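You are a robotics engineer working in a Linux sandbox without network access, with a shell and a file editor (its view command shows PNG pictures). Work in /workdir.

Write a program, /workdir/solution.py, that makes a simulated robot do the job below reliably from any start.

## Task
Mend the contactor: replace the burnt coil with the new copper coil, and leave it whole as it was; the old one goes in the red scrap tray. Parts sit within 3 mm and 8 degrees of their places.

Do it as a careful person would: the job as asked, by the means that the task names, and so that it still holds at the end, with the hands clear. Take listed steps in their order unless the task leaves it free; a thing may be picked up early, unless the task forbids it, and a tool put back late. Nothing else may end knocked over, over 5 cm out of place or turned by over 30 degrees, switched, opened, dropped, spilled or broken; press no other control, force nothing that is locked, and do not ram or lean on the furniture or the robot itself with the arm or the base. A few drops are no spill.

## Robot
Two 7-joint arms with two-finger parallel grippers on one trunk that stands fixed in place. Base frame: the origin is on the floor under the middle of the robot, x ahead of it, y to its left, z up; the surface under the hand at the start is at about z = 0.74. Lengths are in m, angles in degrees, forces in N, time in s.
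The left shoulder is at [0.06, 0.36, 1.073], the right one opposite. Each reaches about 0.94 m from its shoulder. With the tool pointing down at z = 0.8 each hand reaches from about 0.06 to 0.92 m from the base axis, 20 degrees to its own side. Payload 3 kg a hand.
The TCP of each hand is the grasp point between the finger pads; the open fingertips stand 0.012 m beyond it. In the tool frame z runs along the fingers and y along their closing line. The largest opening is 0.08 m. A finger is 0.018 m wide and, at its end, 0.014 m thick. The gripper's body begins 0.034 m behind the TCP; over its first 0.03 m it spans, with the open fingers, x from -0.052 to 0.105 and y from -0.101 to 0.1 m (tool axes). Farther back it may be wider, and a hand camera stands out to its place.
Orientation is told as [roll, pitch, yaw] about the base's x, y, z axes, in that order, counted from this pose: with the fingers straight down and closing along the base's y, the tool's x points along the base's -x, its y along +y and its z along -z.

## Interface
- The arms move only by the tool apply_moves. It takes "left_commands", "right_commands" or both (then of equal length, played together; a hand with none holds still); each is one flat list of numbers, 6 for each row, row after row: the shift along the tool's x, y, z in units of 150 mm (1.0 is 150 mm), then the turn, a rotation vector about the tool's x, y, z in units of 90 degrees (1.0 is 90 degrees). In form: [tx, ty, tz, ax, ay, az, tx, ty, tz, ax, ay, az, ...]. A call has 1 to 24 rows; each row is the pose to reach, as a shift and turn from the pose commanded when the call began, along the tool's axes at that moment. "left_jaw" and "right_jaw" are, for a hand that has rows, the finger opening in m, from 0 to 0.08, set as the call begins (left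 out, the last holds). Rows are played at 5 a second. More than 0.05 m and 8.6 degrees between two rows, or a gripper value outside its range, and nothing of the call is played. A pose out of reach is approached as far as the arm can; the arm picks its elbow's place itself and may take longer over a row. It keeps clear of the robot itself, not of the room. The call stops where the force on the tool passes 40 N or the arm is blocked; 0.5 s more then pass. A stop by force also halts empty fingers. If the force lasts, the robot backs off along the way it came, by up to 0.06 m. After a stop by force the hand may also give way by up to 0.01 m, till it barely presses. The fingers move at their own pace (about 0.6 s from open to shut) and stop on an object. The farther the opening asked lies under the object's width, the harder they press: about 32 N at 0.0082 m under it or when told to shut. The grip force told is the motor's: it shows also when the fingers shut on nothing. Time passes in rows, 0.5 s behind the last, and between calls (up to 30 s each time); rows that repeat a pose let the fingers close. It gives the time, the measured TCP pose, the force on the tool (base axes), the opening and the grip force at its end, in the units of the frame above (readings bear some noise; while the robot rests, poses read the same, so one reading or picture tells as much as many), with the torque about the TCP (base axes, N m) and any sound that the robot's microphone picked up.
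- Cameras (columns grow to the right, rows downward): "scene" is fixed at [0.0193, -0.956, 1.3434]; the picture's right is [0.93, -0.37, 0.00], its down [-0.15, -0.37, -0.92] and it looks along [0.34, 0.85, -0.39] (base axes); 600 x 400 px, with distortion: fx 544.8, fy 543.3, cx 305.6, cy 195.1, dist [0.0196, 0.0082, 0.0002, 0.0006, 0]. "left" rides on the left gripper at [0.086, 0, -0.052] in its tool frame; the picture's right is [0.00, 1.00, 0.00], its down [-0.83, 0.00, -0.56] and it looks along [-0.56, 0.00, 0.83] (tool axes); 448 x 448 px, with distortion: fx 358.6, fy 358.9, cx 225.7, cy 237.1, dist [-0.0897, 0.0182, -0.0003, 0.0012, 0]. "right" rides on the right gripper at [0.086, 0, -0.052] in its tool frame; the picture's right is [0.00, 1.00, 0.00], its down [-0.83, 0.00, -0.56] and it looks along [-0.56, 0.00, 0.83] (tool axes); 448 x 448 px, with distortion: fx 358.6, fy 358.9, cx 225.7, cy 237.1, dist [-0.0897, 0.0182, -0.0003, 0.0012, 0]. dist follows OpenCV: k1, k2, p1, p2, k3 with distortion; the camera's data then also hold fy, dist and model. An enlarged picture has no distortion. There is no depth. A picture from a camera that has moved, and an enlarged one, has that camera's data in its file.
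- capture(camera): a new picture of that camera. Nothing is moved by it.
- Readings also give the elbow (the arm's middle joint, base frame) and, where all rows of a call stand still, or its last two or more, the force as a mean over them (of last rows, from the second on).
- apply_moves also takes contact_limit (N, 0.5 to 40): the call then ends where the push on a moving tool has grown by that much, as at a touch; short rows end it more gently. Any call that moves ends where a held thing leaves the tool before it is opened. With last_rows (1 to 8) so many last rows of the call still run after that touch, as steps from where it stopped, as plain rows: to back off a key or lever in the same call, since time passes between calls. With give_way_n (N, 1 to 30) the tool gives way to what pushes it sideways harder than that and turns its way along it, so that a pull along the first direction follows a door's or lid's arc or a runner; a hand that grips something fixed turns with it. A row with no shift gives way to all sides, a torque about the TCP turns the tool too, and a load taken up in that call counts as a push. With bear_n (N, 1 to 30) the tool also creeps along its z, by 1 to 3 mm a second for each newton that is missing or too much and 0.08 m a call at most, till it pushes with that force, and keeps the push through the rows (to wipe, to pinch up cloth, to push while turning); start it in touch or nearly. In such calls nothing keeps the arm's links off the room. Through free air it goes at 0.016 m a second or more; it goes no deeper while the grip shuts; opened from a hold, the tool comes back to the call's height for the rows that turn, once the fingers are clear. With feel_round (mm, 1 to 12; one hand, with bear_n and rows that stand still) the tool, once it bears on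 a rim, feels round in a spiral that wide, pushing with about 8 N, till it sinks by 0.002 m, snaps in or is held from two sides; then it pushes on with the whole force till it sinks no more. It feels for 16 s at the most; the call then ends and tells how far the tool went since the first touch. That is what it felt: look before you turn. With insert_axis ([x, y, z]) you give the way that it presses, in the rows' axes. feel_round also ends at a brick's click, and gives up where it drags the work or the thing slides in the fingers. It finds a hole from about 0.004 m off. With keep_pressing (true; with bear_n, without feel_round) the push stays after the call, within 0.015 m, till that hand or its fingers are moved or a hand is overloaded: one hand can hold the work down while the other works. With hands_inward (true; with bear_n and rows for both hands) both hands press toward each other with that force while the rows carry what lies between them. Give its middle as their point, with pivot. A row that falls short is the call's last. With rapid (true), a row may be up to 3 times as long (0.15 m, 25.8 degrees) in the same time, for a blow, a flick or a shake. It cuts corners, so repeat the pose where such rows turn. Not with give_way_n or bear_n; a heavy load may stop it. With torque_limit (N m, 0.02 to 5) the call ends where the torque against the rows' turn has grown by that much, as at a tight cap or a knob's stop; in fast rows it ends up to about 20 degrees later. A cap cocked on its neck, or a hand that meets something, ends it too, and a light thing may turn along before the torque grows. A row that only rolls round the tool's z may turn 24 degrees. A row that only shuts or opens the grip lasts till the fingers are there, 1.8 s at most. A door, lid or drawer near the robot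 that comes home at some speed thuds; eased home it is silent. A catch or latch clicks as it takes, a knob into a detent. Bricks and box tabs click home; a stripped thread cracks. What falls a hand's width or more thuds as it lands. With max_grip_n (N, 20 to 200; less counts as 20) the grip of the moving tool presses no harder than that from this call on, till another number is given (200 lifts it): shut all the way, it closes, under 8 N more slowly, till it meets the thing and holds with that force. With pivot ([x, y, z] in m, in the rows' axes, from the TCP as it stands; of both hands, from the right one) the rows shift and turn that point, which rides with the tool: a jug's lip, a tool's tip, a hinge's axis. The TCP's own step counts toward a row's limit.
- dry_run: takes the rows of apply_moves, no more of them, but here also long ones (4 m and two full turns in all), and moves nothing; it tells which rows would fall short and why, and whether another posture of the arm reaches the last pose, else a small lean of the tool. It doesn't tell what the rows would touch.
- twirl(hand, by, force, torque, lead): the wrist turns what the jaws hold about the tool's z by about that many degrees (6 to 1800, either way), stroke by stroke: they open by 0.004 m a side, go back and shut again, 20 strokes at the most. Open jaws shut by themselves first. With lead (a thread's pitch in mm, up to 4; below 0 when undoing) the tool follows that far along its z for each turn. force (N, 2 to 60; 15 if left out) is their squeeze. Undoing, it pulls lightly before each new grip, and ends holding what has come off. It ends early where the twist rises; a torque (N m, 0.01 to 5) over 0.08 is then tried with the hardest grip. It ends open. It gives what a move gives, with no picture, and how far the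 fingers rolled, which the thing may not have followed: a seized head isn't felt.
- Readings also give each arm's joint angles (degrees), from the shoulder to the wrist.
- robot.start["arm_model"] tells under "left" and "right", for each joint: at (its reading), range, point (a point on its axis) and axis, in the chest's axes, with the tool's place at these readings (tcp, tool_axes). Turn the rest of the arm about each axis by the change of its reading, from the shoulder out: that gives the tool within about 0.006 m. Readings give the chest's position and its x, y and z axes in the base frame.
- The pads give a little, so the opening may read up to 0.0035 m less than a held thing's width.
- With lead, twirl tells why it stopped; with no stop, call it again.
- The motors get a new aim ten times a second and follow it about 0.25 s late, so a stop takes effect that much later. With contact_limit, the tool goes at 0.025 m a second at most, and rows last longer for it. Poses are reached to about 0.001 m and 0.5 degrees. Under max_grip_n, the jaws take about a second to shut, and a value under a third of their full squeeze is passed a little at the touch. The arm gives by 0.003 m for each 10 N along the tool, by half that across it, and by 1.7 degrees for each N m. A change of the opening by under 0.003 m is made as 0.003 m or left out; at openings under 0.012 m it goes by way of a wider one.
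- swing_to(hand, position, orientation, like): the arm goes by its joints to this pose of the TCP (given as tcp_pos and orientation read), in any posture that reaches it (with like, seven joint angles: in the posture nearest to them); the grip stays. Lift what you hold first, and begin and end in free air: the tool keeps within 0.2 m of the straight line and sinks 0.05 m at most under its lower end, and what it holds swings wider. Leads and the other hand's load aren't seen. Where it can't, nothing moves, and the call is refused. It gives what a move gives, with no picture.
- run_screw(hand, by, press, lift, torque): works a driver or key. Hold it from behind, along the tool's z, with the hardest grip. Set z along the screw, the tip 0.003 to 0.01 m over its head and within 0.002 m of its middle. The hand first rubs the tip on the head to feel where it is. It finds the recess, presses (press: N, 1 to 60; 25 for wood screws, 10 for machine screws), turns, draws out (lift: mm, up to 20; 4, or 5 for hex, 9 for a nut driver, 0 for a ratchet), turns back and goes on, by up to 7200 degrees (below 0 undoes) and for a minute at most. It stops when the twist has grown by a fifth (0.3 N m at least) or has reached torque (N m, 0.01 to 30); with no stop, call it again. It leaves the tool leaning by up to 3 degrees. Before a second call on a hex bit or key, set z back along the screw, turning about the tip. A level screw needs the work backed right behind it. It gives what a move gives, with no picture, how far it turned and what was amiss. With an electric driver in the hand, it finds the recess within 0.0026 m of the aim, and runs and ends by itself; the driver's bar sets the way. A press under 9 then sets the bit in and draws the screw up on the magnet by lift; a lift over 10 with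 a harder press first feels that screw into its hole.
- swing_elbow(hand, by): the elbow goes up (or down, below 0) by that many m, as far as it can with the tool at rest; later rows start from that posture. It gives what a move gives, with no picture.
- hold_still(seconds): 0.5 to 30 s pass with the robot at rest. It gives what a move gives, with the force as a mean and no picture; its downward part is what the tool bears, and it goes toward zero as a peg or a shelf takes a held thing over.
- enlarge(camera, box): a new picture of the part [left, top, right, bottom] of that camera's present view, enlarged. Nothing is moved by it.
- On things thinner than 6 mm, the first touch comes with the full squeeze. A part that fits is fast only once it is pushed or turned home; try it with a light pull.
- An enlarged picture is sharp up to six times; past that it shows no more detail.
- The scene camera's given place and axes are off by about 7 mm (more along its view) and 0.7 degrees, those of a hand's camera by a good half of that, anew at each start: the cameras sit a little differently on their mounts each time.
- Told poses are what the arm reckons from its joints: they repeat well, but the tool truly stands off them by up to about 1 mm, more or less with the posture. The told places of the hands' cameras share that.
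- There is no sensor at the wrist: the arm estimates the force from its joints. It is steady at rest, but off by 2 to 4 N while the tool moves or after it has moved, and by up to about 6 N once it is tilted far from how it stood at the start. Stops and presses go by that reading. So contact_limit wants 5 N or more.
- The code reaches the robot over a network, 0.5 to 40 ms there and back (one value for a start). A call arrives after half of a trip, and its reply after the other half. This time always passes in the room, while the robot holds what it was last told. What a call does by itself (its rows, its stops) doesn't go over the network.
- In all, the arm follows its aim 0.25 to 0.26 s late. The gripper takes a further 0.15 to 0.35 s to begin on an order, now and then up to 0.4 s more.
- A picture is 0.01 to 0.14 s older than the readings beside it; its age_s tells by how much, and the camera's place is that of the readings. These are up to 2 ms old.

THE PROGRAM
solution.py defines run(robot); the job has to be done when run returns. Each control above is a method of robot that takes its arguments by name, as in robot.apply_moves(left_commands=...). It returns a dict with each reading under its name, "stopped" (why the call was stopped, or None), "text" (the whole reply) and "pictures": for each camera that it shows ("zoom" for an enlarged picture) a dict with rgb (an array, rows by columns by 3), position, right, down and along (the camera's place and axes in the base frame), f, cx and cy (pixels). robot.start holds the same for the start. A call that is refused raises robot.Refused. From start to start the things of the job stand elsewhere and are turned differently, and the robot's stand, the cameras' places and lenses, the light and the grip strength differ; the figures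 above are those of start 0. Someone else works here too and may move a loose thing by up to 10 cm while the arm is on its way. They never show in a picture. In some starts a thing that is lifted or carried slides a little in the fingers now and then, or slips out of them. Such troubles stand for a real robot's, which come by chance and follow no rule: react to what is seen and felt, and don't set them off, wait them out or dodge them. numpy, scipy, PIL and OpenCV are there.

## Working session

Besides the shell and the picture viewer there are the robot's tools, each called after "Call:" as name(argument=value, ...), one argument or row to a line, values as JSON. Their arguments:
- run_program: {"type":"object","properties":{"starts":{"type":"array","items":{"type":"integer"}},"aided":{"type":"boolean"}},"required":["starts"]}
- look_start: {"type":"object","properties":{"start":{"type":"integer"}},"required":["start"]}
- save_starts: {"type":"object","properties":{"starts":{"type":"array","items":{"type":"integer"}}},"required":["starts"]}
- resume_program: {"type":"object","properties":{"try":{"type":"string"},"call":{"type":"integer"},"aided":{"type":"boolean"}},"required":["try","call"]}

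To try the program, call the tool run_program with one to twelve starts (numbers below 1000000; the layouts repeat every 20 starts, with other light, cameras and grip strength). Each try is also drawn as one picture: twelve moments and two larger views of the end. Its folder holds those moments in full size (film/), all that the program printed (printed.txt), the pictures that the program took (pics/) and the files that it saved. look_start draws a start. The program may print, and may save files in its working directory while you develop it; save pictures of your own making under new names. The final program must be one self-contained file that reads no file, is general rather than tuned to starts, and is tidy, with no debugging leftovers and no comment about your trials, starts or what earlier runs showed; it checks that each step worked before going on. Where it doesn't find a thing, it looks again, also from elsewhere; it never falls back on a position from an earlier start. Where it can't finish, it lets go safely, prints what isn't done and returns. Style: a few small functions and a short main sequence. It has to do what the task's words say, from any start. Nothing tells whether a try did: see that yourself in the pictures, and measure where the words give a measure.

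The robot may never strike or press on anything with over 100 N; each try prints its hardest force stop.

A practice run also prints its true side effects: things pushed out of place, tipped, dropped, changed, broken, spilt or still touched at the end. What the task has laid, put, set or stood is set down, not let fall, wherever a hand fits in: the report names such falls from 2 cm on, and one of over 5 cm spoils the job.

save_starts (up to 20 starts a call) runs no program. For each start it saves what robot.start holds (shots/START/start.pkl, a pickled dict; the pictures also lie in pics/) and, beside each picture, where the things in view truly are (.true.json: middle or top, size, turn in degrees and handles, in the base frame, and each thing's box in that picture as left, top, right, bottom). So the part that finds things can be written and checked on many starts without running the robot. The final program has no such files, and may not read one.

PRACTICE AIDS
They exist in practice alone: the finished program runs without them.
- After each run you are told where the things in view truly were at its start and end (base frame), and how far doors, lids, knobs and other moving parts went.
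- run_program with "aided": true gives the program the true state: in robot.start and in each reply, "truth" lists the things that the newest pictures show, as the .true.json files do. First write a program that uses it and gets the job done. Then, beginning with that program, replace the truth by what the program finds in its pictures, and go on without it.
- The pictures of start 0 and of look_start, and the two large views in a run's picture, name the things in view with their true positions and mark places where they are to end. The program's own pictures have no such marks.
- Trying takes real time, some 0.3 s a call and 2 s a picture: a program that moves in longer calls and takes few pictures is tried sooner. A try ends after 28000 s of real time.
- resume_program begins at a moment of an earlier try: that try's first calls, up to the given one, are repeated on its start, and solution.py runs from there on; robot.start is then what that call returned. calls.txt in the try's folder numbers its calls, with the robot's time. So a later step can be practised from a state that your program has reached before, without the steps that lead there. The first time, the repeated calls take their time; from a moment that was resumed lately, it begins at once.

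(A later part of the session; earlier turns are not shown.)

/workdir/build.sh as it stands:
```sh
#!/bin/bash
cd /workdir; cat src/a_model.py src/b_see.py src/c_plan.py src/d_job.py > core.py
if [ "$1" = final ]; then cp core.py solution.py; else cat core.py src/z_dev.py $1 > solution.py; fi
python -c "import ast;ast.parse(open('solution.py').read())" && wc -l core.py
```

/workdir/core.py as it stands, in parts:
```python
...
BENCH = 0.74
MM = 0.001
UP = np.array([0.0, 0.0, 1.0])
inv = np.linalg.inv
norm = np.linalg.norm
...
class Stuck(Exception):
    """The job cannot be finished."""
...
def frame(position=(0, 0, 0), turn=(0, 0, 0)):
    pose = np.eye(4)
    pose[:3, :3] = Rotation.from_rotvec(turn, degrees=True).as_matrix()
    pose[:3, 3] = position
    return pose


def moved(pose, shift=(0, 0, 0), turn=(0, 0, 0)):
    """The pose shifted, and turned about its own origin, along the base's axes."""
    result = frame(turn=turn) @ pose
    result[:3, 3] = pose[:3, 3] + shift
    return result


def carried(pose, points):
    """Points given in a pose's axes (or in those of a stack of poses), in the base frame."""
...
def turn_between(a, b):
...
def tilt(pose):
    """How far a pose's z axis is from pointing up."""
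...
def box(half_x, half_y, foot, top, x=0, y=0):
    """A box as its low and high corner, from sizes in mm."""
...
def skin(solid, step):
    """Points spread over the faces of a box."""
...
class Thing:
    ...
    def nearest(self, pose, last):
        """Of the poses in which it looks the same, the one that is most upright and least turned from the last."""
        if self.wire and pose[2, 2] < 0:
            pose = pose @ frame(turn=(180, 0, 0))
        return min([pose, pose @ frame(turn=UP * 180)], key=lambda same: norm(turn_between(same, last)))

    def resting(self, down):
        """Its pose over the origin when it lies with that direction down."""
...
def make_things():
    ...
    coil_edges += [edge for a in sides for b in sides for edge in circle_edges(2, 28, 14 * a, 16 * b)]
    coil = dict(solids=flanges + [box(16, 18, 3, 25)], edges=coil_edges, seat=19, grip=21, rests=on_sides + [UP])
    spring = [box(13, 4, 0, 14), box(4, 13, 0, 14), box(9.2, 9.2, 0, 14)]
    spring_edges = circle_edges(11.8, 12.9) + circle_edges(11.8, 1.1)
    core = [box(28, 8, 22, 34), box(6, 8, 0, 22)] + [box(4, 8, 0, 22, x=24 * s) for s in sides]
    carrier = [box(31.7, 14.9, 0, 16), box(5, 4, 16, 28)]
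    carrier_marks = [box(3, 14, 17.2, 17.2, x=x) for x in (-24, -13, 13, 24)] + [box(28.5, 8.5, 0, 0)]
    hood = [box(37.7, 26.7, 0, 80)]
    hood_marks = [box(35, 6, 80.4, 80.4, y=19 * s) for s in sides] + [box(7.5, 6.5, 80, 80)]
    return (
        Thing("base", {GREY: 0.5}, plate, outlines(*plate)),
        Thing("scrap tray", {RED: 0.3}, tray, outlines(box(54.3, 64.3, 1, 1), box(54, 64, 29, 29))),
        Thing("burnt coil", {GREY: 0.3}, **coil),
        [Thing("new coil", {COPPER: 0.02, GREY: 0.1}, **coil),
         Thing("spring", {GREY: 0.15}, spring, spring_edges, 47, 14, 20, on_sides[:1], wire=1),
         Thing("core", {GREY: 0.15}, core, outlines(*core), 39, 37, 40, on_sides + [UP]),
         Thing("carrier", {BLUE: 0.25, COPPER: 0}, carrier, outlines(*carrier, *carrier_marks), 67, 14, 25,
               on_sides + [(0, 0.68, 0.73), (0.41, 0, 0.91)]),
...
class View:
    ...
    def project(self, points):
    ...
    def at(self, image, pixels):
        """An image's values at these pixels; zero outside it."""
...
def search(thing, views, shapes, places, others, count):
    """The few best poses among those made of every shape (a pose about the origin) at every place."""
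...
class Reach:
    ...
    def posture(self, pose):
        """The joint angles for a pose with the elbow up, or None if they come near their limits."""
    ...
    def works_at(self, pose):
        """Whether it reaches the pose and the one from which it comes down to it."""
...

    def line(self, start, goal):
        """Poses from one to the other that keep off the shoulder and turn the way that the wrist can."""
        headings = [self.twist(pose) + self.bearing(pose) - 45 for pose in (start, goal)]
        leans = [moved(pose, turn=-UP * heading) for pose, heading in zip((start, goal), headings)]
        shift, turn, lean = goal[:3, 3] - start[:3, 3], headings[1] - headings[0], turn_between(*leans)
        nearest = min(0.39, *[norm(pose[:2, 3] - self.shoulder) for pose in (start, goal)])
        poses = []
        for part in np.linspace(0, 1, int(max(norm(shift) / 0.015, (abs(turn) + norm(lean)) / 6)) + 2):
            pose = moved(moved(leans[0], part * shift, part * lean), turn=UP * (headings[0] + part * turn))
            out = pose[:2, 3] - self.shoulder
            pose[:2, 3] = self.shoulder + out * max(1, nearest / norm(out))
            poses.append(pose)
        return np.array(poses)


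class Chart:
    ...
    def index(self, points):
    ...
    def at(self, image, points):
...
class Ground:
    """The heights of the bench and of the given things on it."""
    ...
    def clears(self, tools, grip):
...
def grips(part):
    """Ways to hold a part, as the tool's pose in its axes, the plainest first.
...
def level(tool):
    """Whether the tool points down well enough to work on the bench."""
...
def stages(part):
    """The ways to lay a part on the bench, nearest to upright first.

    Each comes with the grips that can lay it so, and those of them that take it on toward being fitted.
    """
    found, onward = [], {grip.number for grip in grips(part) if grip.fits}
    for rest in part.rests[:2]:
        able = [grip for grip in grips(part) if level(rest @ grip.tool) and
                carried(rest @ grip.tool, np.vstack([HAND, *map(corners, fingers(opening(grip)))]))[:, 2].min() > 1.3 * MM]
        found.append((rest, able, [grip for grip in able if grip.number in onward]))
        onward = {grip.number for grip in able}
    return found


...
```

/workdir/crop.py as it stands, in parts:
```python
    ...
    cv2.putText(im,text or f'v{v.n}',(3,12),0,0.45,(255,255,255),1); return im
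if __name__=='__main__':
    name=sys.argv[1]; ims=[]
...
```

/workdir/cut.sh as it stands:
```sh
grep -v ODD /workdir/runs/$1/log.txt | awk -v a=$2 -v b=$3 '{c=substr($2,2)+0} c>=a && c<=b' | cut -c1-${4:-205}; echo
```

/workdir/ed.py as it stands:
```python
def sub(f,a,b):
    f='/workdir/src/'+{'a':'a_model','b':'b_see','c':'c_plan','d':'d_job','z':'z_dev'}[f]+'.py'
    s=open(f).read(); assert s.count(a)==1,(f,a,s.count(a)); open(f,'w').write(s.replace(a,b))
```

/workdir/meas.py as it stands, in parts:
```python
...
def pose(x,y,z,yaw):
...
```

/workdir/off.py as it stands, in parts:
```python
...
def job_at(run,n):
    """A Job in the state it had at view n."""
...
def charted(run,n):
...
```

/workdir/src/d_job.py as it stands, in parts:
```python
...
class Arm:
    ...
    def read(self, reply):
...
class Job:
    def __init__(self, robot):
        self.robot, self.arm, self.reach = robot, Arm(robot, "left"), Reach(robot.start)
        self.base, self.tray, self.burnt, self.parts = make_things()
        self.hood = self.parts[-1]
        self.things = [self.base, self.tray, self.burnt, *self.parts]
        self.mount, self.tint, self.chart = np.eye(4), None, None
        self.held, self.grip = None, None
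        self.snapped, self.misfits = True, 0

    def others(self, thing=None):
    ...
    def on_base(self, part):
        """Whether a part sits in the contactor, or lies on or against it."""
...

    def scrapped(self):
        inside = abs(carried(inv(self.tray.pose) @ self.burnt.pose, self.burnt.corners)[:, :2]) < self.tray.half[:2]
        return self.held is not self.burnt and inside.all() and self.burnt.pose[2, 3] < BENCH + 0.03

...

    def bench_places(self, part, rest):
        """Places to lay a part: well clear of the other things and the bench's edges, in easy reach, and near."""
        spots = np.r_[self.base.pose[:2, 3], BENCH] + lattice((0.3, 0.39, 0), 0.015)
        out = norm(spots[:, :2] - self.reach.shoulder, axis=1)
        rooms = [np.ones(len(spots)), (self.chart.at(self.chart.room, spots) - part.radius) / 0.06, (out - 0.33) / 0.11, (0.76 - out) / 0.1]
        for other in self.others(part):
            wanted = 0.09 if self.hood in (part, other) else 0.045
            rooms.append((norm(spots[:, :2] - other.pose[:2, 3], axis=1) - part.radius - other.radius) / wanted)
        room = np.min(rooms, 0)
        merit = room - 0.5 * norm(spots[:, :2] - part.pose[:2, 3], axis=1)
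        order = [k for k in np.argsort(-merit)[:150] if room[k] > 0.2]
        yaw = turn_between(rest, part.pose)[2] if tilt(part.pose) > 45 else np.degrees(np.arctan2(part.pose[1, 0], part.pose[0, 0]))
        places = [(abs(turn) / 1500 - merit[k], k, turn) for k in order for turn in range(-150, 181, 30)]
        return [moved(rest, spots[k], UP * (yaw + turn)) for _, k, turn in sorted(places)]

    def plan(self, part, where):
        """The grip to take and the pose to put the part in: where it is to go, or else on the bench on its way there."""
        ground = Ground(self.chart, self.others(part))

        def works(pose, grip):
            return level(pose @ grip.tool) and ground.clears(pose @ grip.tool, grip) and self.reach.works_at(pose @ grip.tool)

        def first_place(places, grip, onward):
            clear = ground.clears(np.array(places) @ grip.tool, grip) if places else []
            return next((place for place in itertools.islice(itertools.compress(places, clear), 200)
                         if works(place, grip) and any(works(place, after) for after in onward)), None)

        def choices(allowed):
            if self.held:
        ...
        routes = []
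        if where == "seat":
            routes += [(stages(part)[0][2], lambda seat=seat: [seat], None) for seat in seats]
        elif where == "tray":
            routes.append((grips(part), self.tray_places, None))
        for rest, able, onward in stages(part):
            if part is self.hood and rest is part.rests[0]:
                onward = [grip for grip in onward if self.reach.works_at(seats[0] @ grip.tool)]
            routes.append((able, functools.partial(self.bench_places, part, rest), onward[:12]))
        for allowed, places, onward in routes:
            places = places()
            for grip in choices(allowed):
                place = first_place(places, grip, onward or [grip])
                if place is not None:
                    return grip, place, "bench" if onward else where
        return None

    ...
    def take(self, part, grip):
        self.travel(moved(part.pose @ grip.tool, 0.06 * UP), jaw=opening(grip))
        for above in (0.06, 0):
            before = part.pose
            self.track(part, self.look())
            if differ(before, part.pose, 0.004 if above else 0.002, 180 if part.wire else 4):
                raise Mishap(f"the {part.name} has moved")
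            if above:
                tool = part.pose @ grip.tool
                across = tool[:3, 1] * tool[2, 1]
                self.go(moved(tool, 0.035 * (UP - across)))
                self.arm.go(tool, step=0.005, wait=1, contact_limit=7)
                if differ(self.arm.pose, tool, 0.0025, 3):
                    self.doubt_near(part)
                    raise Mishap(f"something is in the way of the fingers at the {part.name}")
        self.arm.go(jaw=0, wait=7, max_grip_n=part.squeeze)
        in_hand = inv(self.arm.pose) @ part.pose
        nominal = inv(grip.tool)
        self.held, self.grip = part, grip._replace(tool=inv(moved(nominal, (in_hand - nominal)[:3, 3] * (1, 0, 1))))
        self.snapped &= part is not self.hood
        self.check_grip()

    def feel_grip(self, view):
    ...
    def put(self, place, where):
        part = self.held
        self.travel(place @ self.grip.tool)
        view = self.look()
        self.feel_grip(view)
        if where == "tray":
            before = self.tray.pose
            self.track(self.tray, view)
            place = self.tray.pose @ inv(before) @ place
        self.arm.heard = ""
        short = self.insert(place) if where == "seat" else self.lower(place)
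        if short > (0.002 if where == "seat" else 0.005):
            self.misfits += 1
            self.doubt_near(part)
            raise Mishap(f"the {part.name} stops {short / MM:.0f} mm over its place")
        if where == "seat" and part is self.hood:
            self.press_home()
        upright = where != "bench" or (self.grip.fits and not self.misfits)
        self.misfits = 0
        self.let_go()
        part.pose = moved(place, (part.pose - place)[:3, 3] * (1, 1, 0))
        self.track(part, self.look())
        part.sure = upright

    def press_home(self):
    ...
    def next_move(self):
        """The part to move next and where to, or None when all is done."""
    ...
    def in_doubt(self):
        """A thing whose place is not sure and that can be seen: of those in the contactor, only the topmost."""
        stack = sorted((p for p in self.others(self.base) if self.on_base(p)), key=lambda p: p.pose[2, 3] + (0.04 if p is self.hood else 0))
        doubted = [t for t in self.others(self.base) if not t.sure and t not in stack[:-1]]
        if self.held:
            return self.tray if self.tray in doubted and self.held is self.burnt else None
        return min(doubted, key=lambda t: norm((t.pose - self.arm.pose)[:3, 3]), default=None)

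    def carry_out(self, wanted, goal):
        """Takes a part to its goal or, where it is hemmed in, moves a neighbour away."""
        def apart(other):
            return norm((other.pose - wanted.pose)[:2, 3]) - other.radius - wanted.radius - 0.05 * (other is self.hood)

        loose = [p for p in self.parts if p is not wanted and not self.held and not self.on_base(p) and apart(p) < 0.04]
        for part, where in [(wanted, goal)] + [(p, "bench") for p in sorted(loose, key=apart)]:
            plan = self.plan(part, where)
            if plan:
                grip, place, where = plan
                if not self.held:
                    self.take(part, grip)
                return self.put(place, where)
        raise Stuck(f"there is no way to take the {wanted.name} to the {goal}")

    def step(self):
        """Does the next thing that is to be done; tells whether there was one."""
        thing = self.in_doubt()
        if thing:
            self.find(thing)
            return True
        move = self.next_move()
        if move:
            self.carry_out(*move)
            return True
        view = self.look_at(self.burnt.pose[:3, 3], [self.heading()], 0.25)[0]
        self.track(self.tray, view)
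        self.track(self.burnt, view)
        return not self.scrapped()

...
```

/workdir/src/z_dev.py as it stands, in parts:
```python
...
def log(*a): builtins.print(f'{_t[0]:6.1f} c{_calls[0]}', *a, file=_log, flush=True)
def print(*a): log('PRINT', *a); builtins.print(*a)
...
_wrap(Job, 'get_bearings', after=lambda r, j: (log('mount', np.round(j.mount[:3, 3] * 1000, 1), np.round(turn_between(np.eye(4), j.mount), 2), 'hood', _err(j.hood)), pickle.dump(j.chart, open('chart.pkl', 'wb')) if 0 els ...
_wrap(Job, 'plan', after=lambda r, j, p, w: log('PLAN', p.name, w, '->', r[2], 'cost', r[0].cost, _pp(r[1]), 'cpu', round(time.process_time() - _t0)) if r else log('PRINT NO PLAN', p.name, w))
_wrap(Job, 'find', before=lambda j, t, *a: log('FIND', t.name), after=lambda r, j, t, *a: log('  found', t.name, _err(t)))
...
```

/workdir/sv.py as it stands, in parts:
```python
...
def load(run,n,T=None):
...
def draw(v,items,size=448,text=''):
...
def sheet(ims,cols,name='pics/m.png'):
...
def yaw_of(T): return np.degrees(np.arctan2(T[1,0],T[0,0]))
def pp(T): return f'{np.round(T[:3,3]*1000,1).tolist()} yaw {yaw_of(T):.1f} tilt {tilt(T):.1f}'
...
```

```bash
cd /workdir; grep -h "inspect" runs/022_start53/log.txt | tail -4 | cut -c1-150;  grep -h "inspect" runs/022_start58/log.txt | sed -n 3,6p | cut -c1-150; ./cut.sh 022_start58 152 160 | cut -c1-200; awk '$1>=155 && $1<=159' runs/022_start58/moves.txt | cut -c1-260; awk '$1>=158 && $1<=162' runs/022_start61/moves.txt | cut -c1-260
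```

```text
 619.8 c348   inspect v107 [0.595 0.26  0.767] 1 287 0.76 [595.4, 259.9, 766.6] yaw -57.4 tilt 90.0 | err [0.4, -0.1, -0.4] true yaw -57.0 tilt 90
 669.0 c373   inspect v114 [0.595 0.275 0.78 ] 1 190 0.86 [595.1, 275.3, 780.0] yaw -74.9 tilt 180.0 | err [0.1, 0.3, -0.0] true yaw 105.0 tilt 180
 706.3 c395   inspect v121 [0.595 0.275 0.767] 1 290 0.77 [595.5, 275.5, 766.7] yaw -69.7 tilt 90.0 | err [0.5, -0.5, -0.3] true yaw 111.0 tilt 90
 758.3 c421   inspect v128 [0.55  0.275 0.78 ] 1 189 0.86 [550.5, 274.6, 780.1] yaw -84.1 tilt 179.9 | err [0.5, -0.4, 0.1] true yaw -84.0 tilt 180
 203.0 c123   inspect v35 [0.542 0.144 0.755] 1 124 0.68 [542.3, 143.2, 754.0] yaw -70.8 tilt 180.0 | err [0.3, 0.2, -0.0] true yaw 109.0 tilt 180
 247.3 c147   inspect v42 [ 0.351 -0.199  0.76 ] 1 109 0.76 [351.7, -199.2, 759.6] yaw 83.4 tilt 90.0 | err [-0.3, 0.8, -0.4] true yaw 83.0 tilt 90
 294.8 c174   inspect v50 [ 0.34  -0.195  0.76 ] 1 113 0.7 [341.0, -194.8, 759.8] yaw -115.4 tilt 90.0 | err [0.0, 0.2, -0.2] true yaw 64.0 tilt 90
 337.5 c198   inspect v57 [ 0.335 -0.198  0.754] 1 118 0.71 [335.1, -197.6, 754.0] yaw -177.7 tilt 180.0 | err [0.1, 0.4, -0.0] true yaw 2.0 tilt 180
 257.5 c152   follow v44 new coil  1 36 0.9 d [ 0.1 -0.   0.1] [353.0, -199.8, 759.8] yaw 83.2 tilt 90.0 | err [1.0, 0.2, -0.2] true yaw 83.0 tilt 90
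 266.2 c156   follow v45 new coil HELD 1 49 0.88 d [-6.9  3.5 -4.6] [343.2, -195.5, 761.4] yaw 64.6 tilt 10.1 | err [-8.8, 4.5, -4.6] true yaw 65.0 tilt 0
 268.3 c158   lower short 9.7 xy [ 0.7 -1. ] [350.8, -200.5, 763.7] yaw 64.5 tilt 0.4 | err [-9.2, 4.5, -3.3] true yaw 64.0 tilt 10
 268.3 c158 PRINT Trying again: the new coil stops 10 mm over its place.
 268.3 c158 PLAN new coil seat -> bench cost 25.5 [350.1, -199.5, 759.9] yaw 64.5 tilt 90.0 cpu 26

155 266.2 {} 23 [2.2, 1.7, 11.1, -3.6, -89.1, 20.4] [0.3548, -0.2013, 0.7742] [0.1, -35.0, 154.5] [-1.7, -0.2, -0.6] 0.0357 39.2 [31.7, 65.0, 37.5, 72.9, -15.0, 80.6, -139.4] 1.1469 None
157 267.2 {} 2 [8.0, 0.3, -5.6, -0.0, -10.1, 0.1] [0.3643, -0.2063, 0.7749] [-0.1, -45.3, 154.4] [-0.7, 0.3, 0.4] 0.0357 39.3 [37.3, 76.5, 37.0, 49.6, -11.7, 99.3, -142.2] 1.0831 None
158 268.3 {'contact_limit': 6} 5 [7.3, 0.0, 7.4, -0.0, 0.0, 0.0] [0.3642, -0.2071, 0.7742] [0.2, -44.7, 154.3] [-0.1, -0.3, -0.5] 0.0357 38.4 [37.0, 76.1, 37.0, 50.6, -11.8, 98.3, -142.2] 1.085 stopped in row 3 (left hand): the force on the tool changed by as 
159 269.6 {} 1 [-7.9, 0.0, -8.0, -0.0, 0.0, 0.0] [0.3636, -0.2058, 0.7846] [-0.1, -45.2, 154.5] [-0.8, 0.2, -1.5] 0.0357 38.9 [36.6, 75.0, 37.3, 51.4, -11.4, 99.2, -141.7] 1.0919 None
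158 279.7 {'max_grip_n': 20, 'left_jaw': 0.0} 7 [0.0, 0.0, 0.0, 0.0, 0.0, 0.0] [0.3707, -0.2263, 0.761] [-0.2, 40.0, 128.5] [-3.8, 1.8, -1.0] 0.0252 20.8 [43.4, 47.4, 15.7, 101.7, -129.1, 13.8, -55.5] 1.228 None
159 280.4 {} 1 [7.5, -0.0, -9.0, 0.0, 0.0, 0.0] [0.3706, -0.2259, 0.7723] [-0.2, 40.0, 128.5] [-2.9, 3.3, -1.1] 0.0252 20.2 [43.7, 45.8, 15.2, 102.6, -127.6, 13.1, -56.5] 1.2358 None
160 285.8 {} 24 [4.0, -0.1, 3.3, 86.7, -0.1, -103.3] [0.3739, -0.2301, 0.7731] [0.2, 39.7, -96.5] [0.0, 2.9, 3.7] 0.0252 20.8 [61.2, 76.5, 17.0, 39.3, -33.5, 102.6, -22.0] 1.0699 None
161 286.8 {} 21 [-2.2, 3.0, -1.8, 67.8, 0.0, -80.9] [0.3741, -0.2286, 0.7731] [0.2, 39.8, -92.0] [0.0, 0.3, 0.5] 0.0252 20.7 [66.6, 80.4, 2.3, 30.6, -18.4, 105.6, -23.5] 1.0439 None
162 288.1 {} 20 [-4.7, 3.4, -3.8, 57.8, 0.3, -69.0] [0.3731, -0.2269, 0.7737] [0.3, 39.6, -88.9] [-0.1, 0.7, 1.8] 0.0252 20.7 [66.4, 83.5, 2.0, 24.7, -16.7, 108.7, -21.8] 1.0269 None
```

```bash
cd /workdir; python - <<'EOF'
from sv import *
ims=[]
for run,n in [('runs/022_start53',106),('runs/022_start53',107),('runs/022_start53',114),('runs/022_start58',49),('runs/022_start58',50),('runs/022_start58',45)]:
    v=load(run,n); ims.append(draw(v,[],448,f'{run} v{n}'))
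sheet(ims,3)
EOF
```

```text
(no output)
```

View /workdir/pics/m.png

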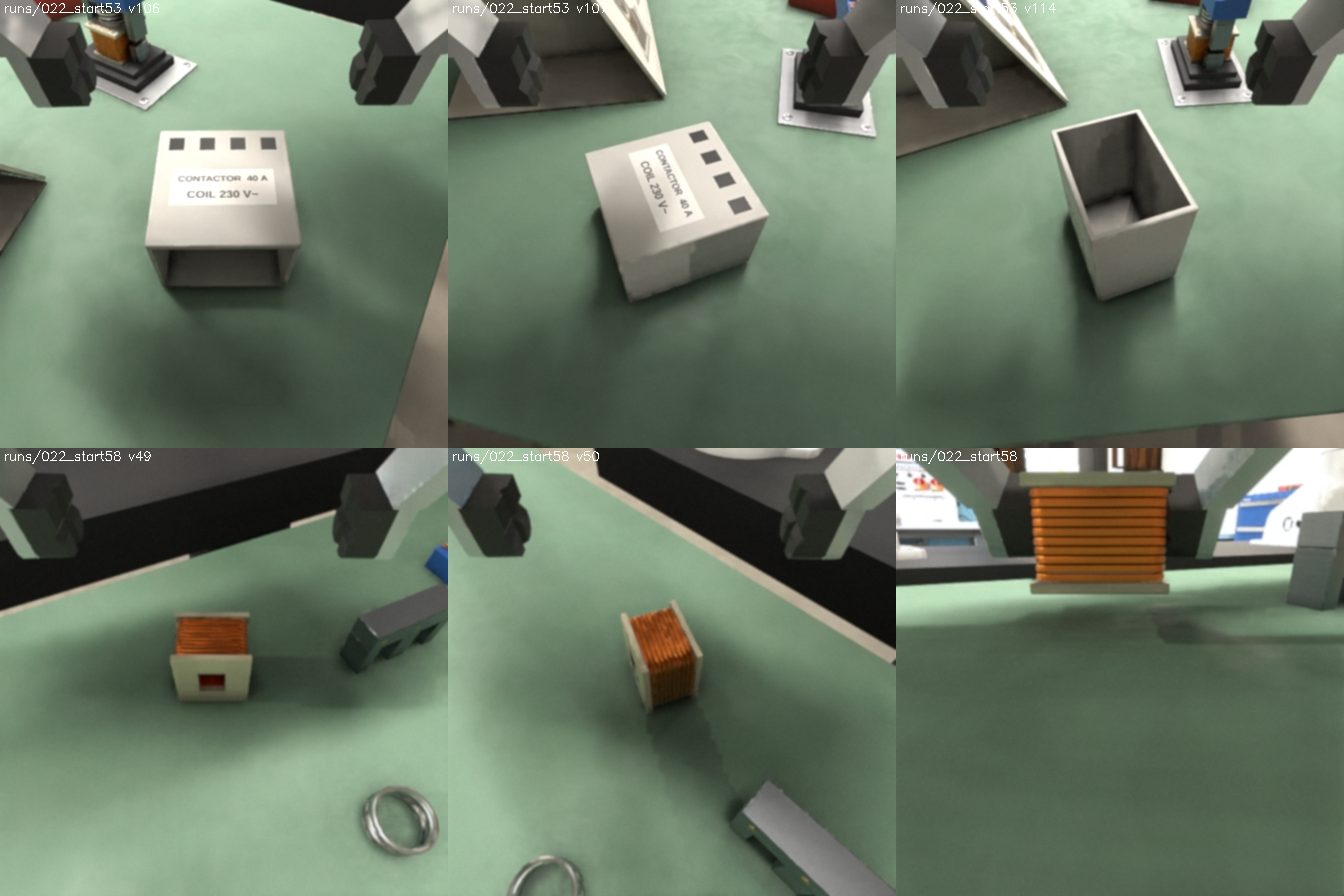

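```bash
cd /workdir; python - <<'EOF'
from sv import *
def face(v,pose,axis,sign,half,ex,ez):
    # rectified picture of one face of the hood
    u,w=np.meshgrid(np.arange(-ex,ex,0.2),np.arange(ez,-ez,-0.2))
    P=np.zeros(u.shape+(3,)); oth=[k for k in range(3) if k!=axis]
    P[...,oth[0]]=u*MM; P[...,oth[1]]=w*MM; P[...,axis]=sign*half[axis]
    px=v.project(carried(pose,P.reshape(-1,3))).reshape(u.shape+(2,)).astype(np.float32)
    im=cv2.remap(np.uint8((v.rgb-4).clip(0,255)),px[...,0],px[...,1],cv2.INTER_LINEAR)
    for k in range(0,im.shape[1],50): im[:,k]=im[:,k]//2+np.uint8([100,0,0])
    for k in range(0,im.shape[0],50): im[k]=im[k]//2+np.uint8([100,0,0])
    return im
ims=[]
run='runs/022_start53'
for n in (3,4,5,6):
    v=load(run,n); v.mount=load(run,11).mount; h=load(run,11).T['hood']; eye=(inv(h.pose)@v.camera)[:3,3]; print(n,np.round(eye,3))
    if abs(eye[1])>0.07 and len(ims)<2 and (not ims or np.sign(eye[1])!=s0): s0=np.sign(eye[1]); ims.append(face(v,h.pose,1,s0,h.half,40,40))
v=load(run,114); h=v.T['hood']; p=load(run,115).T['hood'].pose; ims.append(face(v,p,2,-1,h.half,40,40))
sheet(ims,3)
EOF
```

```text
3 [-0.075  0.084  0.161]
4 [0.071 0.089 0.161]
5 [-0.036 -0.109  0.161]
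6 [ 0.099 -0.055  0.161]
```

View /workdir/pics/m.png

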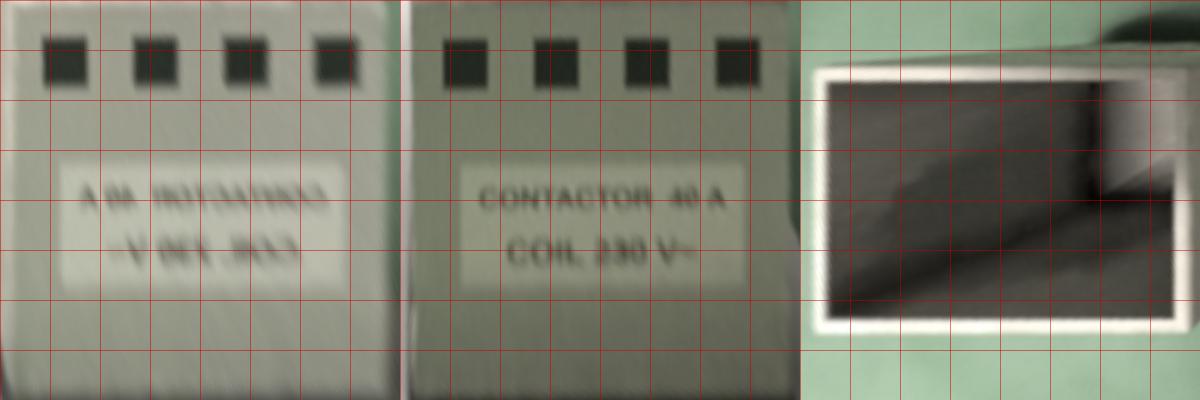

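```bash
cd /workdir; cat > /tmp/e4.py <<'EOF'
from ed import sub
sub('a','''    hood_marks = [box(35, 6, 80.4, 80.4, y=19 * s) for s in sides] + [box(7.5, 6.5, 80, 80)]
''','''    hood_marks = [box(35, 6, 80.4, 80.4, y=19 * s) for s in sides] + [box(7.5, 6.5, 80, 80), box(34.7, 23.7, 0, 0)]
    hood_marks += [box(4.5, 0, 62.3, 72.5, x, 26.8 * s) for x in (-27, -9, 9, 27) for s in sides]
''')
sub('a','''        """Of the poses in which it looks the same, the one that is most upright and least turned from the last."""
''','''        """Of the poses in which it looks the same, one that lies as its rests do and is least turned from the last."""
''')
sub('a','''        return min([pose, pose @ frame(turn=UP * 180)], key=lambda same: norm(turn_between(same, last)))
''','''        return min([pose, pose @ frame(turn=UP * 180)],
                   key=lambda same: (np.rint(1.5 * same[2, :2].sum()), norm(turn_between(same, last))))
''')
sub('c','''    for rest in part.rests[:2]:
''','''    for rest in part.rests:
''')
sub('c','''        onward = {grip.number for grip in able}
''','''        onward |= {grip.number for grip in able}
''')
sub('c','''    def line(self, start, goal):
''','''    def passes(self, start, goal):
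        """Whether it reaches all along the way from one pose to the other."""
        return all(self.posture(moved(pose, 0.03 * UP)) is not None for pose in self.line(start, goal)[3::4])

    def line(self, start, goal):
''')
sub('d','''    def bench_places(self, part, rest):
        """Places to lay a part: well clear of the other things and the bench's edges, in easy reach, and near."""
''','''    def bench_places(self, part, rest, shunned):
        """Places to lay a part: well clear of the other things and the bench's edges, in easy reach, and near."""
''')
sub('d','''            wanted = 0.09 if self.hood in (part, other) else 0.045
''','''            wanted = 0.22 if other is shunned else 0.09 if self.hood in (part, other) else 0.045
''')
sub('d','''    def plan(self, part, where):
        """The grip to take and the pose to put the part in: where it is to go, or else on the bench on its way there."""
        ground = Ground(self.chart, self.others(part))
''','''    def plan(self, part, where, without=(), shunned=None):
        """The grip to take and the pose to put the part in: where it is to go, or else on the bench on its way there."""
        ground = Ground(self.chart, [other for other in self.others(part) if other not in without])
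''')
sub('d','''                         if works(place, grip) and any(works(place, after) for after in onward)), None)
''','''                         if works(place, grip) and any(works(place, after) for after in onward)
                         and (grip.fits or self.reach.passes(part.pose @ grip.tool, place @ grip.tool))), None)
''')
sub('d','''functools.partial(self.bench_places, part, rest), onward[:12]))''','''functools.partial(self.bench_places, part, rest, shunned), onward[:12]))''')
s=open('/workdir/src/d_job.py').read()
a=s.index('    def carry_out'); b=s.index('    def step(self)')
s=s[:a]+'''    def carry_out(self, part, where, shunned=None):
        """Takes a part toward its goal; where it is hemmed in, the parts that hinder it go out of the way first."""
        for _ in range(4):
            plan = self.plan(part, where, shunned=shunned)
            if plan:
                grip, place, where = plan
                if not self.held:
                    self.take(part, grip)
                return self.put(place, where)
            hindrance = None if self.held or shunned else self.hindrance(part, where)
            if hindrance is None:
                break
            self.carry_out(hindrance, "bench", part)
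        raise Stuck(f"there is no way to take the {part.name} to the {where}")

    def hindrance(self, part, where):
        """The part to move so that the hand gets at this one: a loose one, the nearest first, or the top of the stack."""
        movable = [p for p in self.parts if p is not part]
        stack = self.stack(movable)[::-1]
        movable = sorted(set(movable) - set(stack), key=lambda p: norm((p.pose - part.pose)[:2, 3])) + stack
        for count, last in enumerate(movable, 1):
            if self.plan(part, where, movable[:count]):
                return stack[0] if last in stack else last
        return None

'''+s[b:]
open('/workdir/src/d_job.py','w').write(s)
sub('d','''    def scrapped(self):
''','''    def stack(self, parts):
        """Those of the parts that are on the base, from the bottom up."""
        return sorted(filter(self.on_base, parts), key=lambda p: p.pose[2, 3] + (0.04 if p is self.hood else 0))

    def scrapped(self):
''')
sub('d','''        stack = sorted((p for p in self.others(self.base) if self.on_base(p)), key=lambda p: p.pose[2, 3] + (0.04 if p is self.hood else 0))
        doubted = [t for t in self.others(self.base) if not t.sure and t not in stack[:-1]]
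''','''        covered = self.stack(self.others(self.base))[:-1]
        doubted = [t for t in self.others(self.base) if not t.sure and t not in covered]
''')
sub('d','''        upright = where != "bench" or (self.grip.fits and not self.misfits)
''','''        doubtful = where == "bench" and tilt(place) < 45 and (self.tipped or self.misfits)
''')
sub('d','''        part.sure = upright
''','''        part.sure = not doubtful
''')
sub('d','''        self.snapped &= part is not self.hood
''','''        self.snapped &= part is not self.hood
        self.tipped = tilt(part.pose) > 45
''')
sub('d','''        self.snapped, self.misfits = True, 0
''','''        self.snapped, self.tipped, self.misfits = True, False, 0
''')
sub('z',"after=lambda r, j, p, w: log('PLAN'","after=lambda r, j, p, w, *a, **k: None if a else log('PLAN'")
EOF
PYTHONPATH=. python /tmp/e4.py; ./build.sh x_drop2.py
cat > t_plan.py <<'EOF'
# offline: can the planner bring a fallen part back?  ideal execution
from off import *
import multiprocessing as mp, collections
RUNS=sorted(glob.glob('runs/019_*')+glob.glob('runs/018_*')+glob.glob('runs/017_*'))
def collides(j,part):
    pts=carried(part.pose,np.vstack([skin(s,0.004) for s in part.solids]))
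    g=Ground(j.chart,j.others(part)); return (pts[:,2]-j.chart.at(g.heights,pts)<-0.001).any()
def trial(seed):
    rng=np.random.default_rng(seed); run=RUNS[rng.integers(len(RUNS))]
    ns=sorted(int(f[-7:-4]) for f in glob.glob(run+'/v*.pkl'))
    held=[n for n in ns if pickle.load(open(f'{run}/v{n:03d}.pkl','rb'))['held']]
    n=held[rng.integers(len(held))]; j=charted(run,n); name=pickle.load(open(f'{run}/v{n:03d}.pkl','rb'))['held']
    part=[t for t in j.things if t.name==name][0]
    for _ in range(200):
        k=rng.integers(len(part.rests)) if MODE=='tumble' else 0
        a=rng.uniform(0,7); r=rng.uniform(0.05,0.2) if MODE=='tumble' else rng.uniform(0.03,0.1)
        c=j.base.pose[:2,3] if MODE=='tumble' else part.pose[:2,3]
        if MODE=='moved' and (j.on_base(part) or rng.random()<0.3): part=j.parts[0]; j2=job_at(run,11); [setattr(t,'pose',u.pose) for t,u in zip(j.things[2:4],j2.things[2:4])]; held0=[t for t in j.things if t.name==name][0]; c=part.pose[:2,3]
        part.pose=moved(part.rests[k],(c[0]+r*np.cos(a),c[1]+r*np.sin(a),BENCH),UP*rng.uniform(0,360))
        if not collides(j,part) and j.chart.at(j.chart.room,part.pose[:3,3])>part.radius: break
    start=f'{run} v{n} {part.name} rest {k} {pp(part.pose)} r {r:.3f}'
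    moves=[]; j.snapped=False
    def take(p,g): j.held,j.grip=p,g
    def put(place,where):
        p=j.held; p.pose=place; j.held=None; moves.append(f'{p.name[:4]}>{where[0]}{int(tilt(place))}c{j.grip.cost:.0f}')
        if p is j.hood: j.snapped=where=='seat'
    j.take,j.put=take,put; t0=time.process_time()
    try:
        for _ in range(22):
            m=j.next_move()
            if not m: return True,part.name,k,start,moves,time.process_time()-t0
            j.carry_out(*m)
        why='loop'
    except Stuck as e: why=str(e)
    return False,part.name,k,start+' '+why,moves,time.process_time()-t0
MODE=sys.argv[1]
if __name__=='__main__':
    N=int(sys.argv[2])
    with mp.Pool() as P: R=P.map(trial,range(N),1)
    C=collections.defaultdict(list)
    for s,r in enumerate(R):
        C[r[1],int(r[2])].append(r[0])
    print({k:f'{sum(v)}/{len(v)}' for k,v in sorted(C.items())},'ok',sum(r[0] for r in R),'of',N,'max cpu',round(max(r[5] for r in R)))
    for s,r in [(s,r) for s,r in enumerate(R) if not r[0]][:int(sys.argv[3])]: print(s,r[3][5:],' '.join(r[4][-5:]),round(r[5]))
EOF
nproc; export OMP_NUM_THREADS=1 OPENBLAS_NUM_THREADS=1; time python t_plan.py tumble 120 30
```

```text
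1190 core.py
2
{('burnt coil', 0): '5/6', ('burnt coil', 1): '2/2', ('burnt coil', 2): '1/1', ('burnt coil', 3): '4/4', ('carrier', 0): '5/5', ('carrier', 1): '1/1', ('carrier', 2): '6/6', ('carrier', 3): '3/4', ('carrier', 4): '6/6', ('core', 0): '3/4', ('core', 1): '2/3', ('core', 2): '9/9', ('core', 3): '4/4', ('hood', 0): '4/5', ('hood', 1): '4/4', ('hood', 2): '7/7', ('hood', 3): '8/9', ('new coil', 0): '2/2', ('new coil', 1): '2/3', ('new coil', 2): '5/6', ('new coil', 3): '3/3', ('spring', 0): '8/10', ('spring', 1): '14/16'} ok 108 of 120 max cpu 6
14 017_start4 v34 new coil rest 2 [526.7, -45.1, 757.9] yaw -129.1 tilt 90.0 r 0.179 there is no way to take the spring to the seat new >b89c28 new >b0c18 new >s0c0 1
16 019_start12 v38 spring rest 1 [571.2, 143.1, 753.0] yaw -136.3 tilt 90.0 r 0.102 there is no way to take the spring to the seat  1
30 017_start3 v21 core rest 1 [587.1, 109.1, 748.0] yaw 39.4 tilt 90.0 r 0.099 there is no way to take the core to the seat spri>b0c0 burn>t0c0 new >s0c0 spri>s0c0 2
35 017_start3 v25 spring rest 0 [608.3, 130.5, 747.0] yaw -33.0 tilt 0.0 r 0.118 there is no way to take the spring to the seat burn>t0c0 new >s0c0 1
43 018_start9 v41 spring rest 0 [746.8, 144.8, 747.0] yaw -148.6 tilt 0.0 r 0.176 there is no way to take the spring to the seat  1
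65 017_start5 v13 hood rest 0 [690.1, 160.9, 780.0] yaw 134.9 tilt 0.0 r 0.124 loop new >b0c0 new >b0c0 new >b0c0 new >b0c0 new >b0c0 6
75 019_start16 v21 core rest 0 [588.7, 19.2, 757.0] yaw -19.0 tilt 0.0 r 0.189 there is no way to take the core to the bench spri>b0c0 burn>t0c0 2
85 019_start17 v13 hood rest 3 [319.6, 118.0, 780.0] yaw 136.9 tilt 180.0 r 0.122 loop new >b0c0 new >b0c0 new >b0c0 new >b0c0 new >b0c0 6
97 017_start4 v30 burnt coil rest 0 [316.8, 36.6, 754.0] yaw 64.8 tilt 0.0 r 0.197 there is no way to take the spring to the seat burn>t0c0 new >s0c0 1
111 018_start8 v17 carrier rest 3 [402.8, 21.5, 753.0] yaw -83.7 tilt 137.0 r 0.149 there is no way to take the carrier to the seat spri>b0c0 burn>t0c0 new >s0c0 spri>s0c0 core>s0c0 3
115 019_start15 v47 spring rest 1 [537.1, 186.2, 753.0] yaw 147.5 tilt 90.0 r 0.144 there is no way to take the spring to the seat  1
117 017_start4 v34 new coil rest 1 [441.5, 37.9, 759.9] yaw -175.2 tilt 90.0 r 0.104 there is no way to take the spring to the seat new >b0c34 new >s0c0 1
real	2m11.180s
user	4m2.029s
sys	0m14.950s
```

```bash
cd /workdir; cat > t_why.py <<'EOF'
import sys; seeds=list(map(int,sys.argv[2:])); sys.argv=[sys.argv[0],sys.argv[1]]
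import t_plan; from t_plan import *
last={}
_p=Job.plan
def plan(j,part,where,without=(),shunned=None):
    r=_p(j,part,where,without,shunned)
    if r is None and not without: last['x']=(j,part,part.pose.copy())
    return r
Job.plan=plan
ims=[]
for s in seeds:
    r=trial(s); j,part,pose=last['x']; part.pose=pose
    g=Ground(j.chart,j.others(part)); g0=Ground(j.chart,[j.base]); L=[q for q in grips(part) if level(pose@q.tool)]
    C=[q for q in L if g.clears(pose@q.tool,q)]; C0=[q for q in L if g0.clears(pose@q.tool,q)]; R=[q for q in C if j.reach.works_at(pose@q.tool)]
    print(s,part.name,pp(pose),'level',len(L),'clear',len(C),'bare',len(C0),'reach',len(R),'hill',round(float(j.chart.at(j.chart.hills,pose[:3,3]))-BENCH,3),'room',round(float(j.chart.at(j.chart.room,pose[:3,3])),3),r[4][:9])
    g=Ground(j.chart,j.others()); im=cv2.applyColorMap(np.uint8(((g.heights-BENCH)/0.15).clip(0,1)*255),cv2.COLORMAP_JET)
    i,k=j.chart.index(pose[:3,3]); cv2.circle(im,(int(k),int(i)),12,(255,255,255),1)
    im=np.ascontiguousarray(im[120:400,170:470][::-1,::-1,::-1]); cv2.putText(im,str(s),(3,14),0,0.5,(255,255,255),1); ims.append(im)
sheet(ims,5)
EOF
export OMP_NUM_THREADS=1; python t_why.py tumble 16 30 35 43 65 75 85 111 115
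```

```text
16 spring [571.2, 143.1, 753.0] yaw -136.3 tilt 90.0 level 184 clear 0 bare 0 reach 0 hill 0.0 room 0.07 []
30 core [587.1, 109.1, 748.0] yaw 39.4 tilt 90.0 level 138 clear 0 bare 0 reach 0 hill 0.0 room 0.058 ['spri>b0c0', 'burn>t0c0', 'new >s0c0', 'spri>s0c0']
35 spring [608.3, 130.5, 747.0] yaw -33.0 tilt 0.0 level 376 clear 0 bare 0 reach 0 hill 0.0 room 0.036 ['burn>t0c0', 'new >s0c0']
43 spring [746.8, 144.8, 747.0] yaw -148.6 tilt 0.0 level 376 clear 0 bare 4 reach 0 hill 0.0 room 0.033 []
65 spring [746.8, 144.8, 747.0] yaw -148.6 tilt 0.0 level 376 clear 0 bare 4 reach 0 hill 0.0 room 0.033 ['carr>b0c0', 'core>b0c0', 'spri>b0c0', 'burn>t0c6', 'new >b0c0', 'new >b0c0', 'new >b0c0', 'new >b0c0', 'new >b0c0']
75 core [588.7, 19.2, 757.0] yaw -19.0 tilt 0.0 level 276 clear 0 bare 72 reach 0 hill 0.0 room 0.074 ['spri>b0c0', 'burn>t0c0']
85 core [588.7, 19.2, 757.0] yaw -19.0 tilt 0.0 level 276 clear 0 bare 72 reach 0 hill 0.0 room 0.074 ['carr>b0c0', 'core>b0c0', 'spri>b0c0', 'burn>t0c6', 'new >b0c0', 'new >b0c0', 'new >b0c0', 'new >b0c0', 'new >b0c0']
111 carrier [402.8, 21.5, 753.0] yaw -83.7 tilt 137.0 level 220 clear 0 bare 179 reach 0 hill 0.0 room 0.065 ['core>b0c0', 'spri>b0c0', 'burn>t0c0', 'new >s0c0', 'spri>s0c0', 'core>s0c0']
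115 spring [537.1, 186.2, 753.0] yaw 147.5 tilt 90.0 level 184 clear 0 bare 0 reach 0 hill 0.0 room 0.028 []
```

View /workdir/pics/m.png

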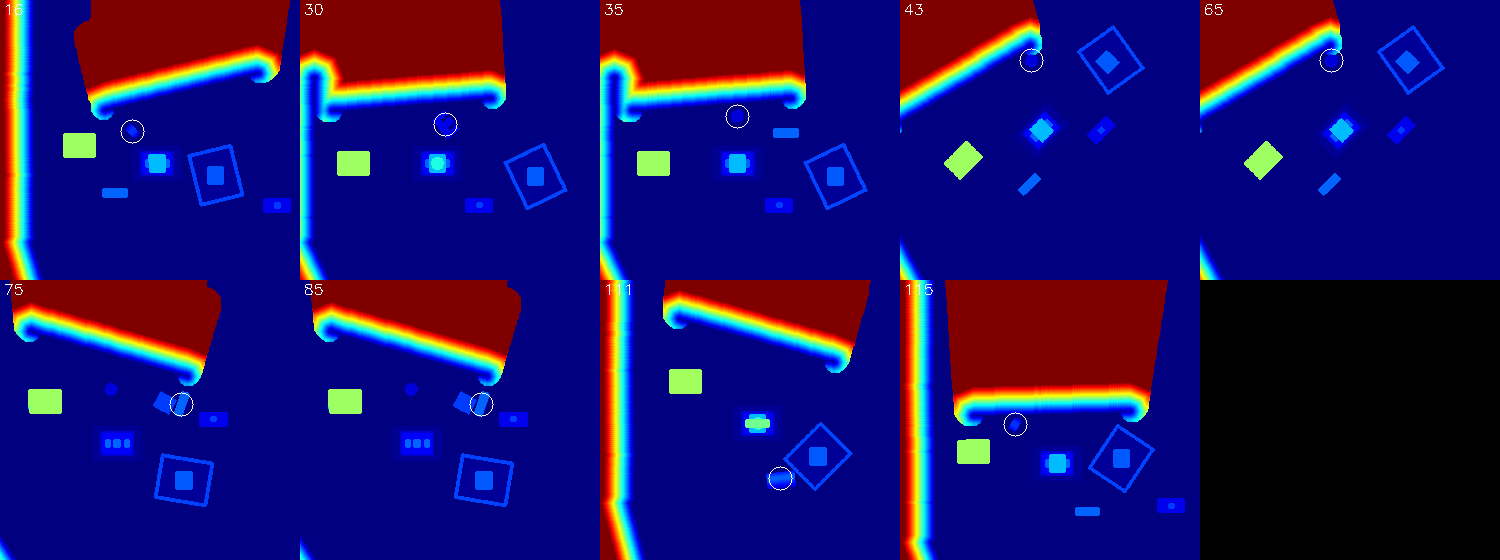

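```bash
cd /workdir; python - <<'EOF'
s=open('t_plan.py').read()
a=s.index("    for _ in range(200):"); b=s.index("    start=f'")
s=s[:a]+'''    if MODE=='moved':
        # the moment before a loose part is taken
        lines=[l for l in open(run+'/log.txt') if 'follow' in l]
        firsts=[int(re.search(r'follow v(\\d+)',a).group(1)) for a,b,c in zip(lines,lines[1:],lines[2:]) if 'HELD' in c and 'HELD' not in a+b]
        while True:
            n=firsts[rng.integers(len(firsts))]; j=charted(run,n); name=pickle.load(open(f'{run}/v{n+2:03d}.pkl','rb'))['held']
            part=[t for t in j.things if t.name==name][0]
            if not j.on_base(part) and (part is j.parts[0] or rng.random()<0.5): break
    p0=part.pose.copy()
    for _ in range(200):
        k=rng.integers(len(part.rests)) if MODE=='tumble' else 0
        a=rng.uniform(0,7); r=rng.uniform(0.05,0.2) if MODE=='tumble' else rng.uniform(0.04,0.1)
        c=j.base.pose[:2,3] if MODE=='tumble' else p0[:2,3]
        part.pose=moved(part.rests[k],(c[0]+r*np.cos(a),c[1]+r*np.sin(a),BENCH),UP*(rng.uniform(0,360) if MODE=='tumble' else yaw_of(p0)+rng.uniform(-20,20)))
        if not collides(j,part) and j.chart.at(j.chart.room,part.pose[:3,3])>part.radius: break
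'''+s[b:]
s=s.replace("glob.glob('runs/017_*'))","glob.glob('runs/017_start[12356]')+glob.glob('runs/020_start4[23468]'))")
open('t_plan.py','w').write(s)
EOF
export OMP_NUM_THREADS=1 OPENBLAS_NUM_THREADS=1; time python t_plan.py moved 200 30
```

```text
{('carrier', 0): '27/27', ('core', 0): '40/41', ('hood', 0): '33/33', ('new coil', 0): '67/67', ('spring', 0): '30/32'} ok 197 of 200 max cpu 2
20 020_start43 v36 spring rest 0 [523.5, -66.0, 747.0] yaw 103.0 tilt 0.0 r 0.065 there is no way to take the spring to the seat  1
107 017_start5 v39 core rest 0 [642.8, 484.3, 757.0] yaw -175.6 tilt 0.0 r 0.065 there is no way to take the core to the seat  1
154 018_start4 v35 spring rest 0 [636.2, 308.1, 747.0] yaw 81.9 tilt 0.0 r 0.093 there is no way to take the spring to the seat  1
real	4m37.263s
user	8m53.308s
sys	0m13.019s
```

```bash
cd /workdir; export OMP_NUM_THREADS=1; python t_why.py moved 20 107 154
```

```text
20 spring [523.5, -66.0, 747.0] yaw 103.0 tilt 0.0 level 376 clear 0 bare 87 reach 0 hill 0.0 room 0.145 []
107 core [642.8, 484.3, 757.0] yaw -175.6 tilt 0.0 level 276 clear 9 bare 9 reach 0 hill 0.0 room 0.076 []
154 spring [636.2, 308.1, 747.0] yaw 81.9 tilt 0.0 level 376 clear 0 bare 4 reach 0 hill 0.0 room 0.058 []
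```

View /workdir/pics/m.png

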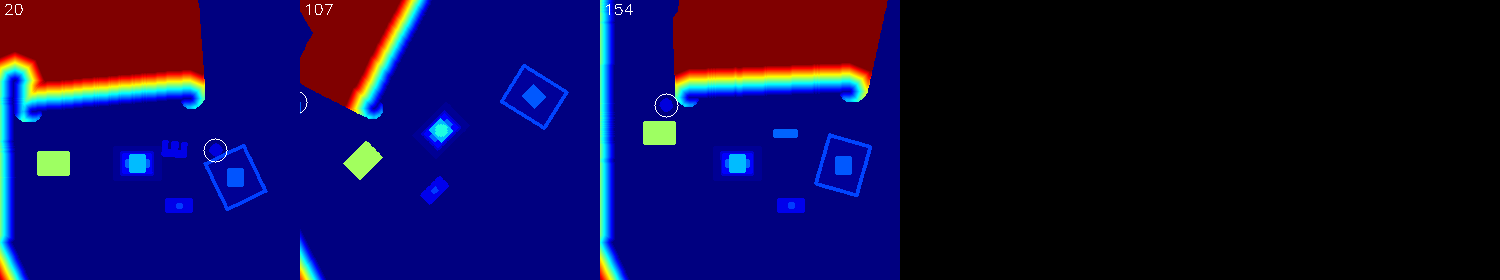

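```bash
cd /workdir; cat > /tmp/e5.py <<'EOF'
from ed import sub
sub('d','''        if where == "seat":
            routes += [(stages(part)[0][2], lambda seat=seat: [seat], None) for seat in seats]
''','''        if where == "seat":
            fitting = stages(part)[0][2]
            if not self.held and not any(works(seat, grip) for seat in seats for grip in fitting):
                return None
            routes += [(fitting, lambda seat=seat: [seat], None) for seat in seats]
''')
EOF
PYTHONPATH=. python /tmp/e5.py; ./build.sh x_drop2.py
```

```text
1193 core.py
```

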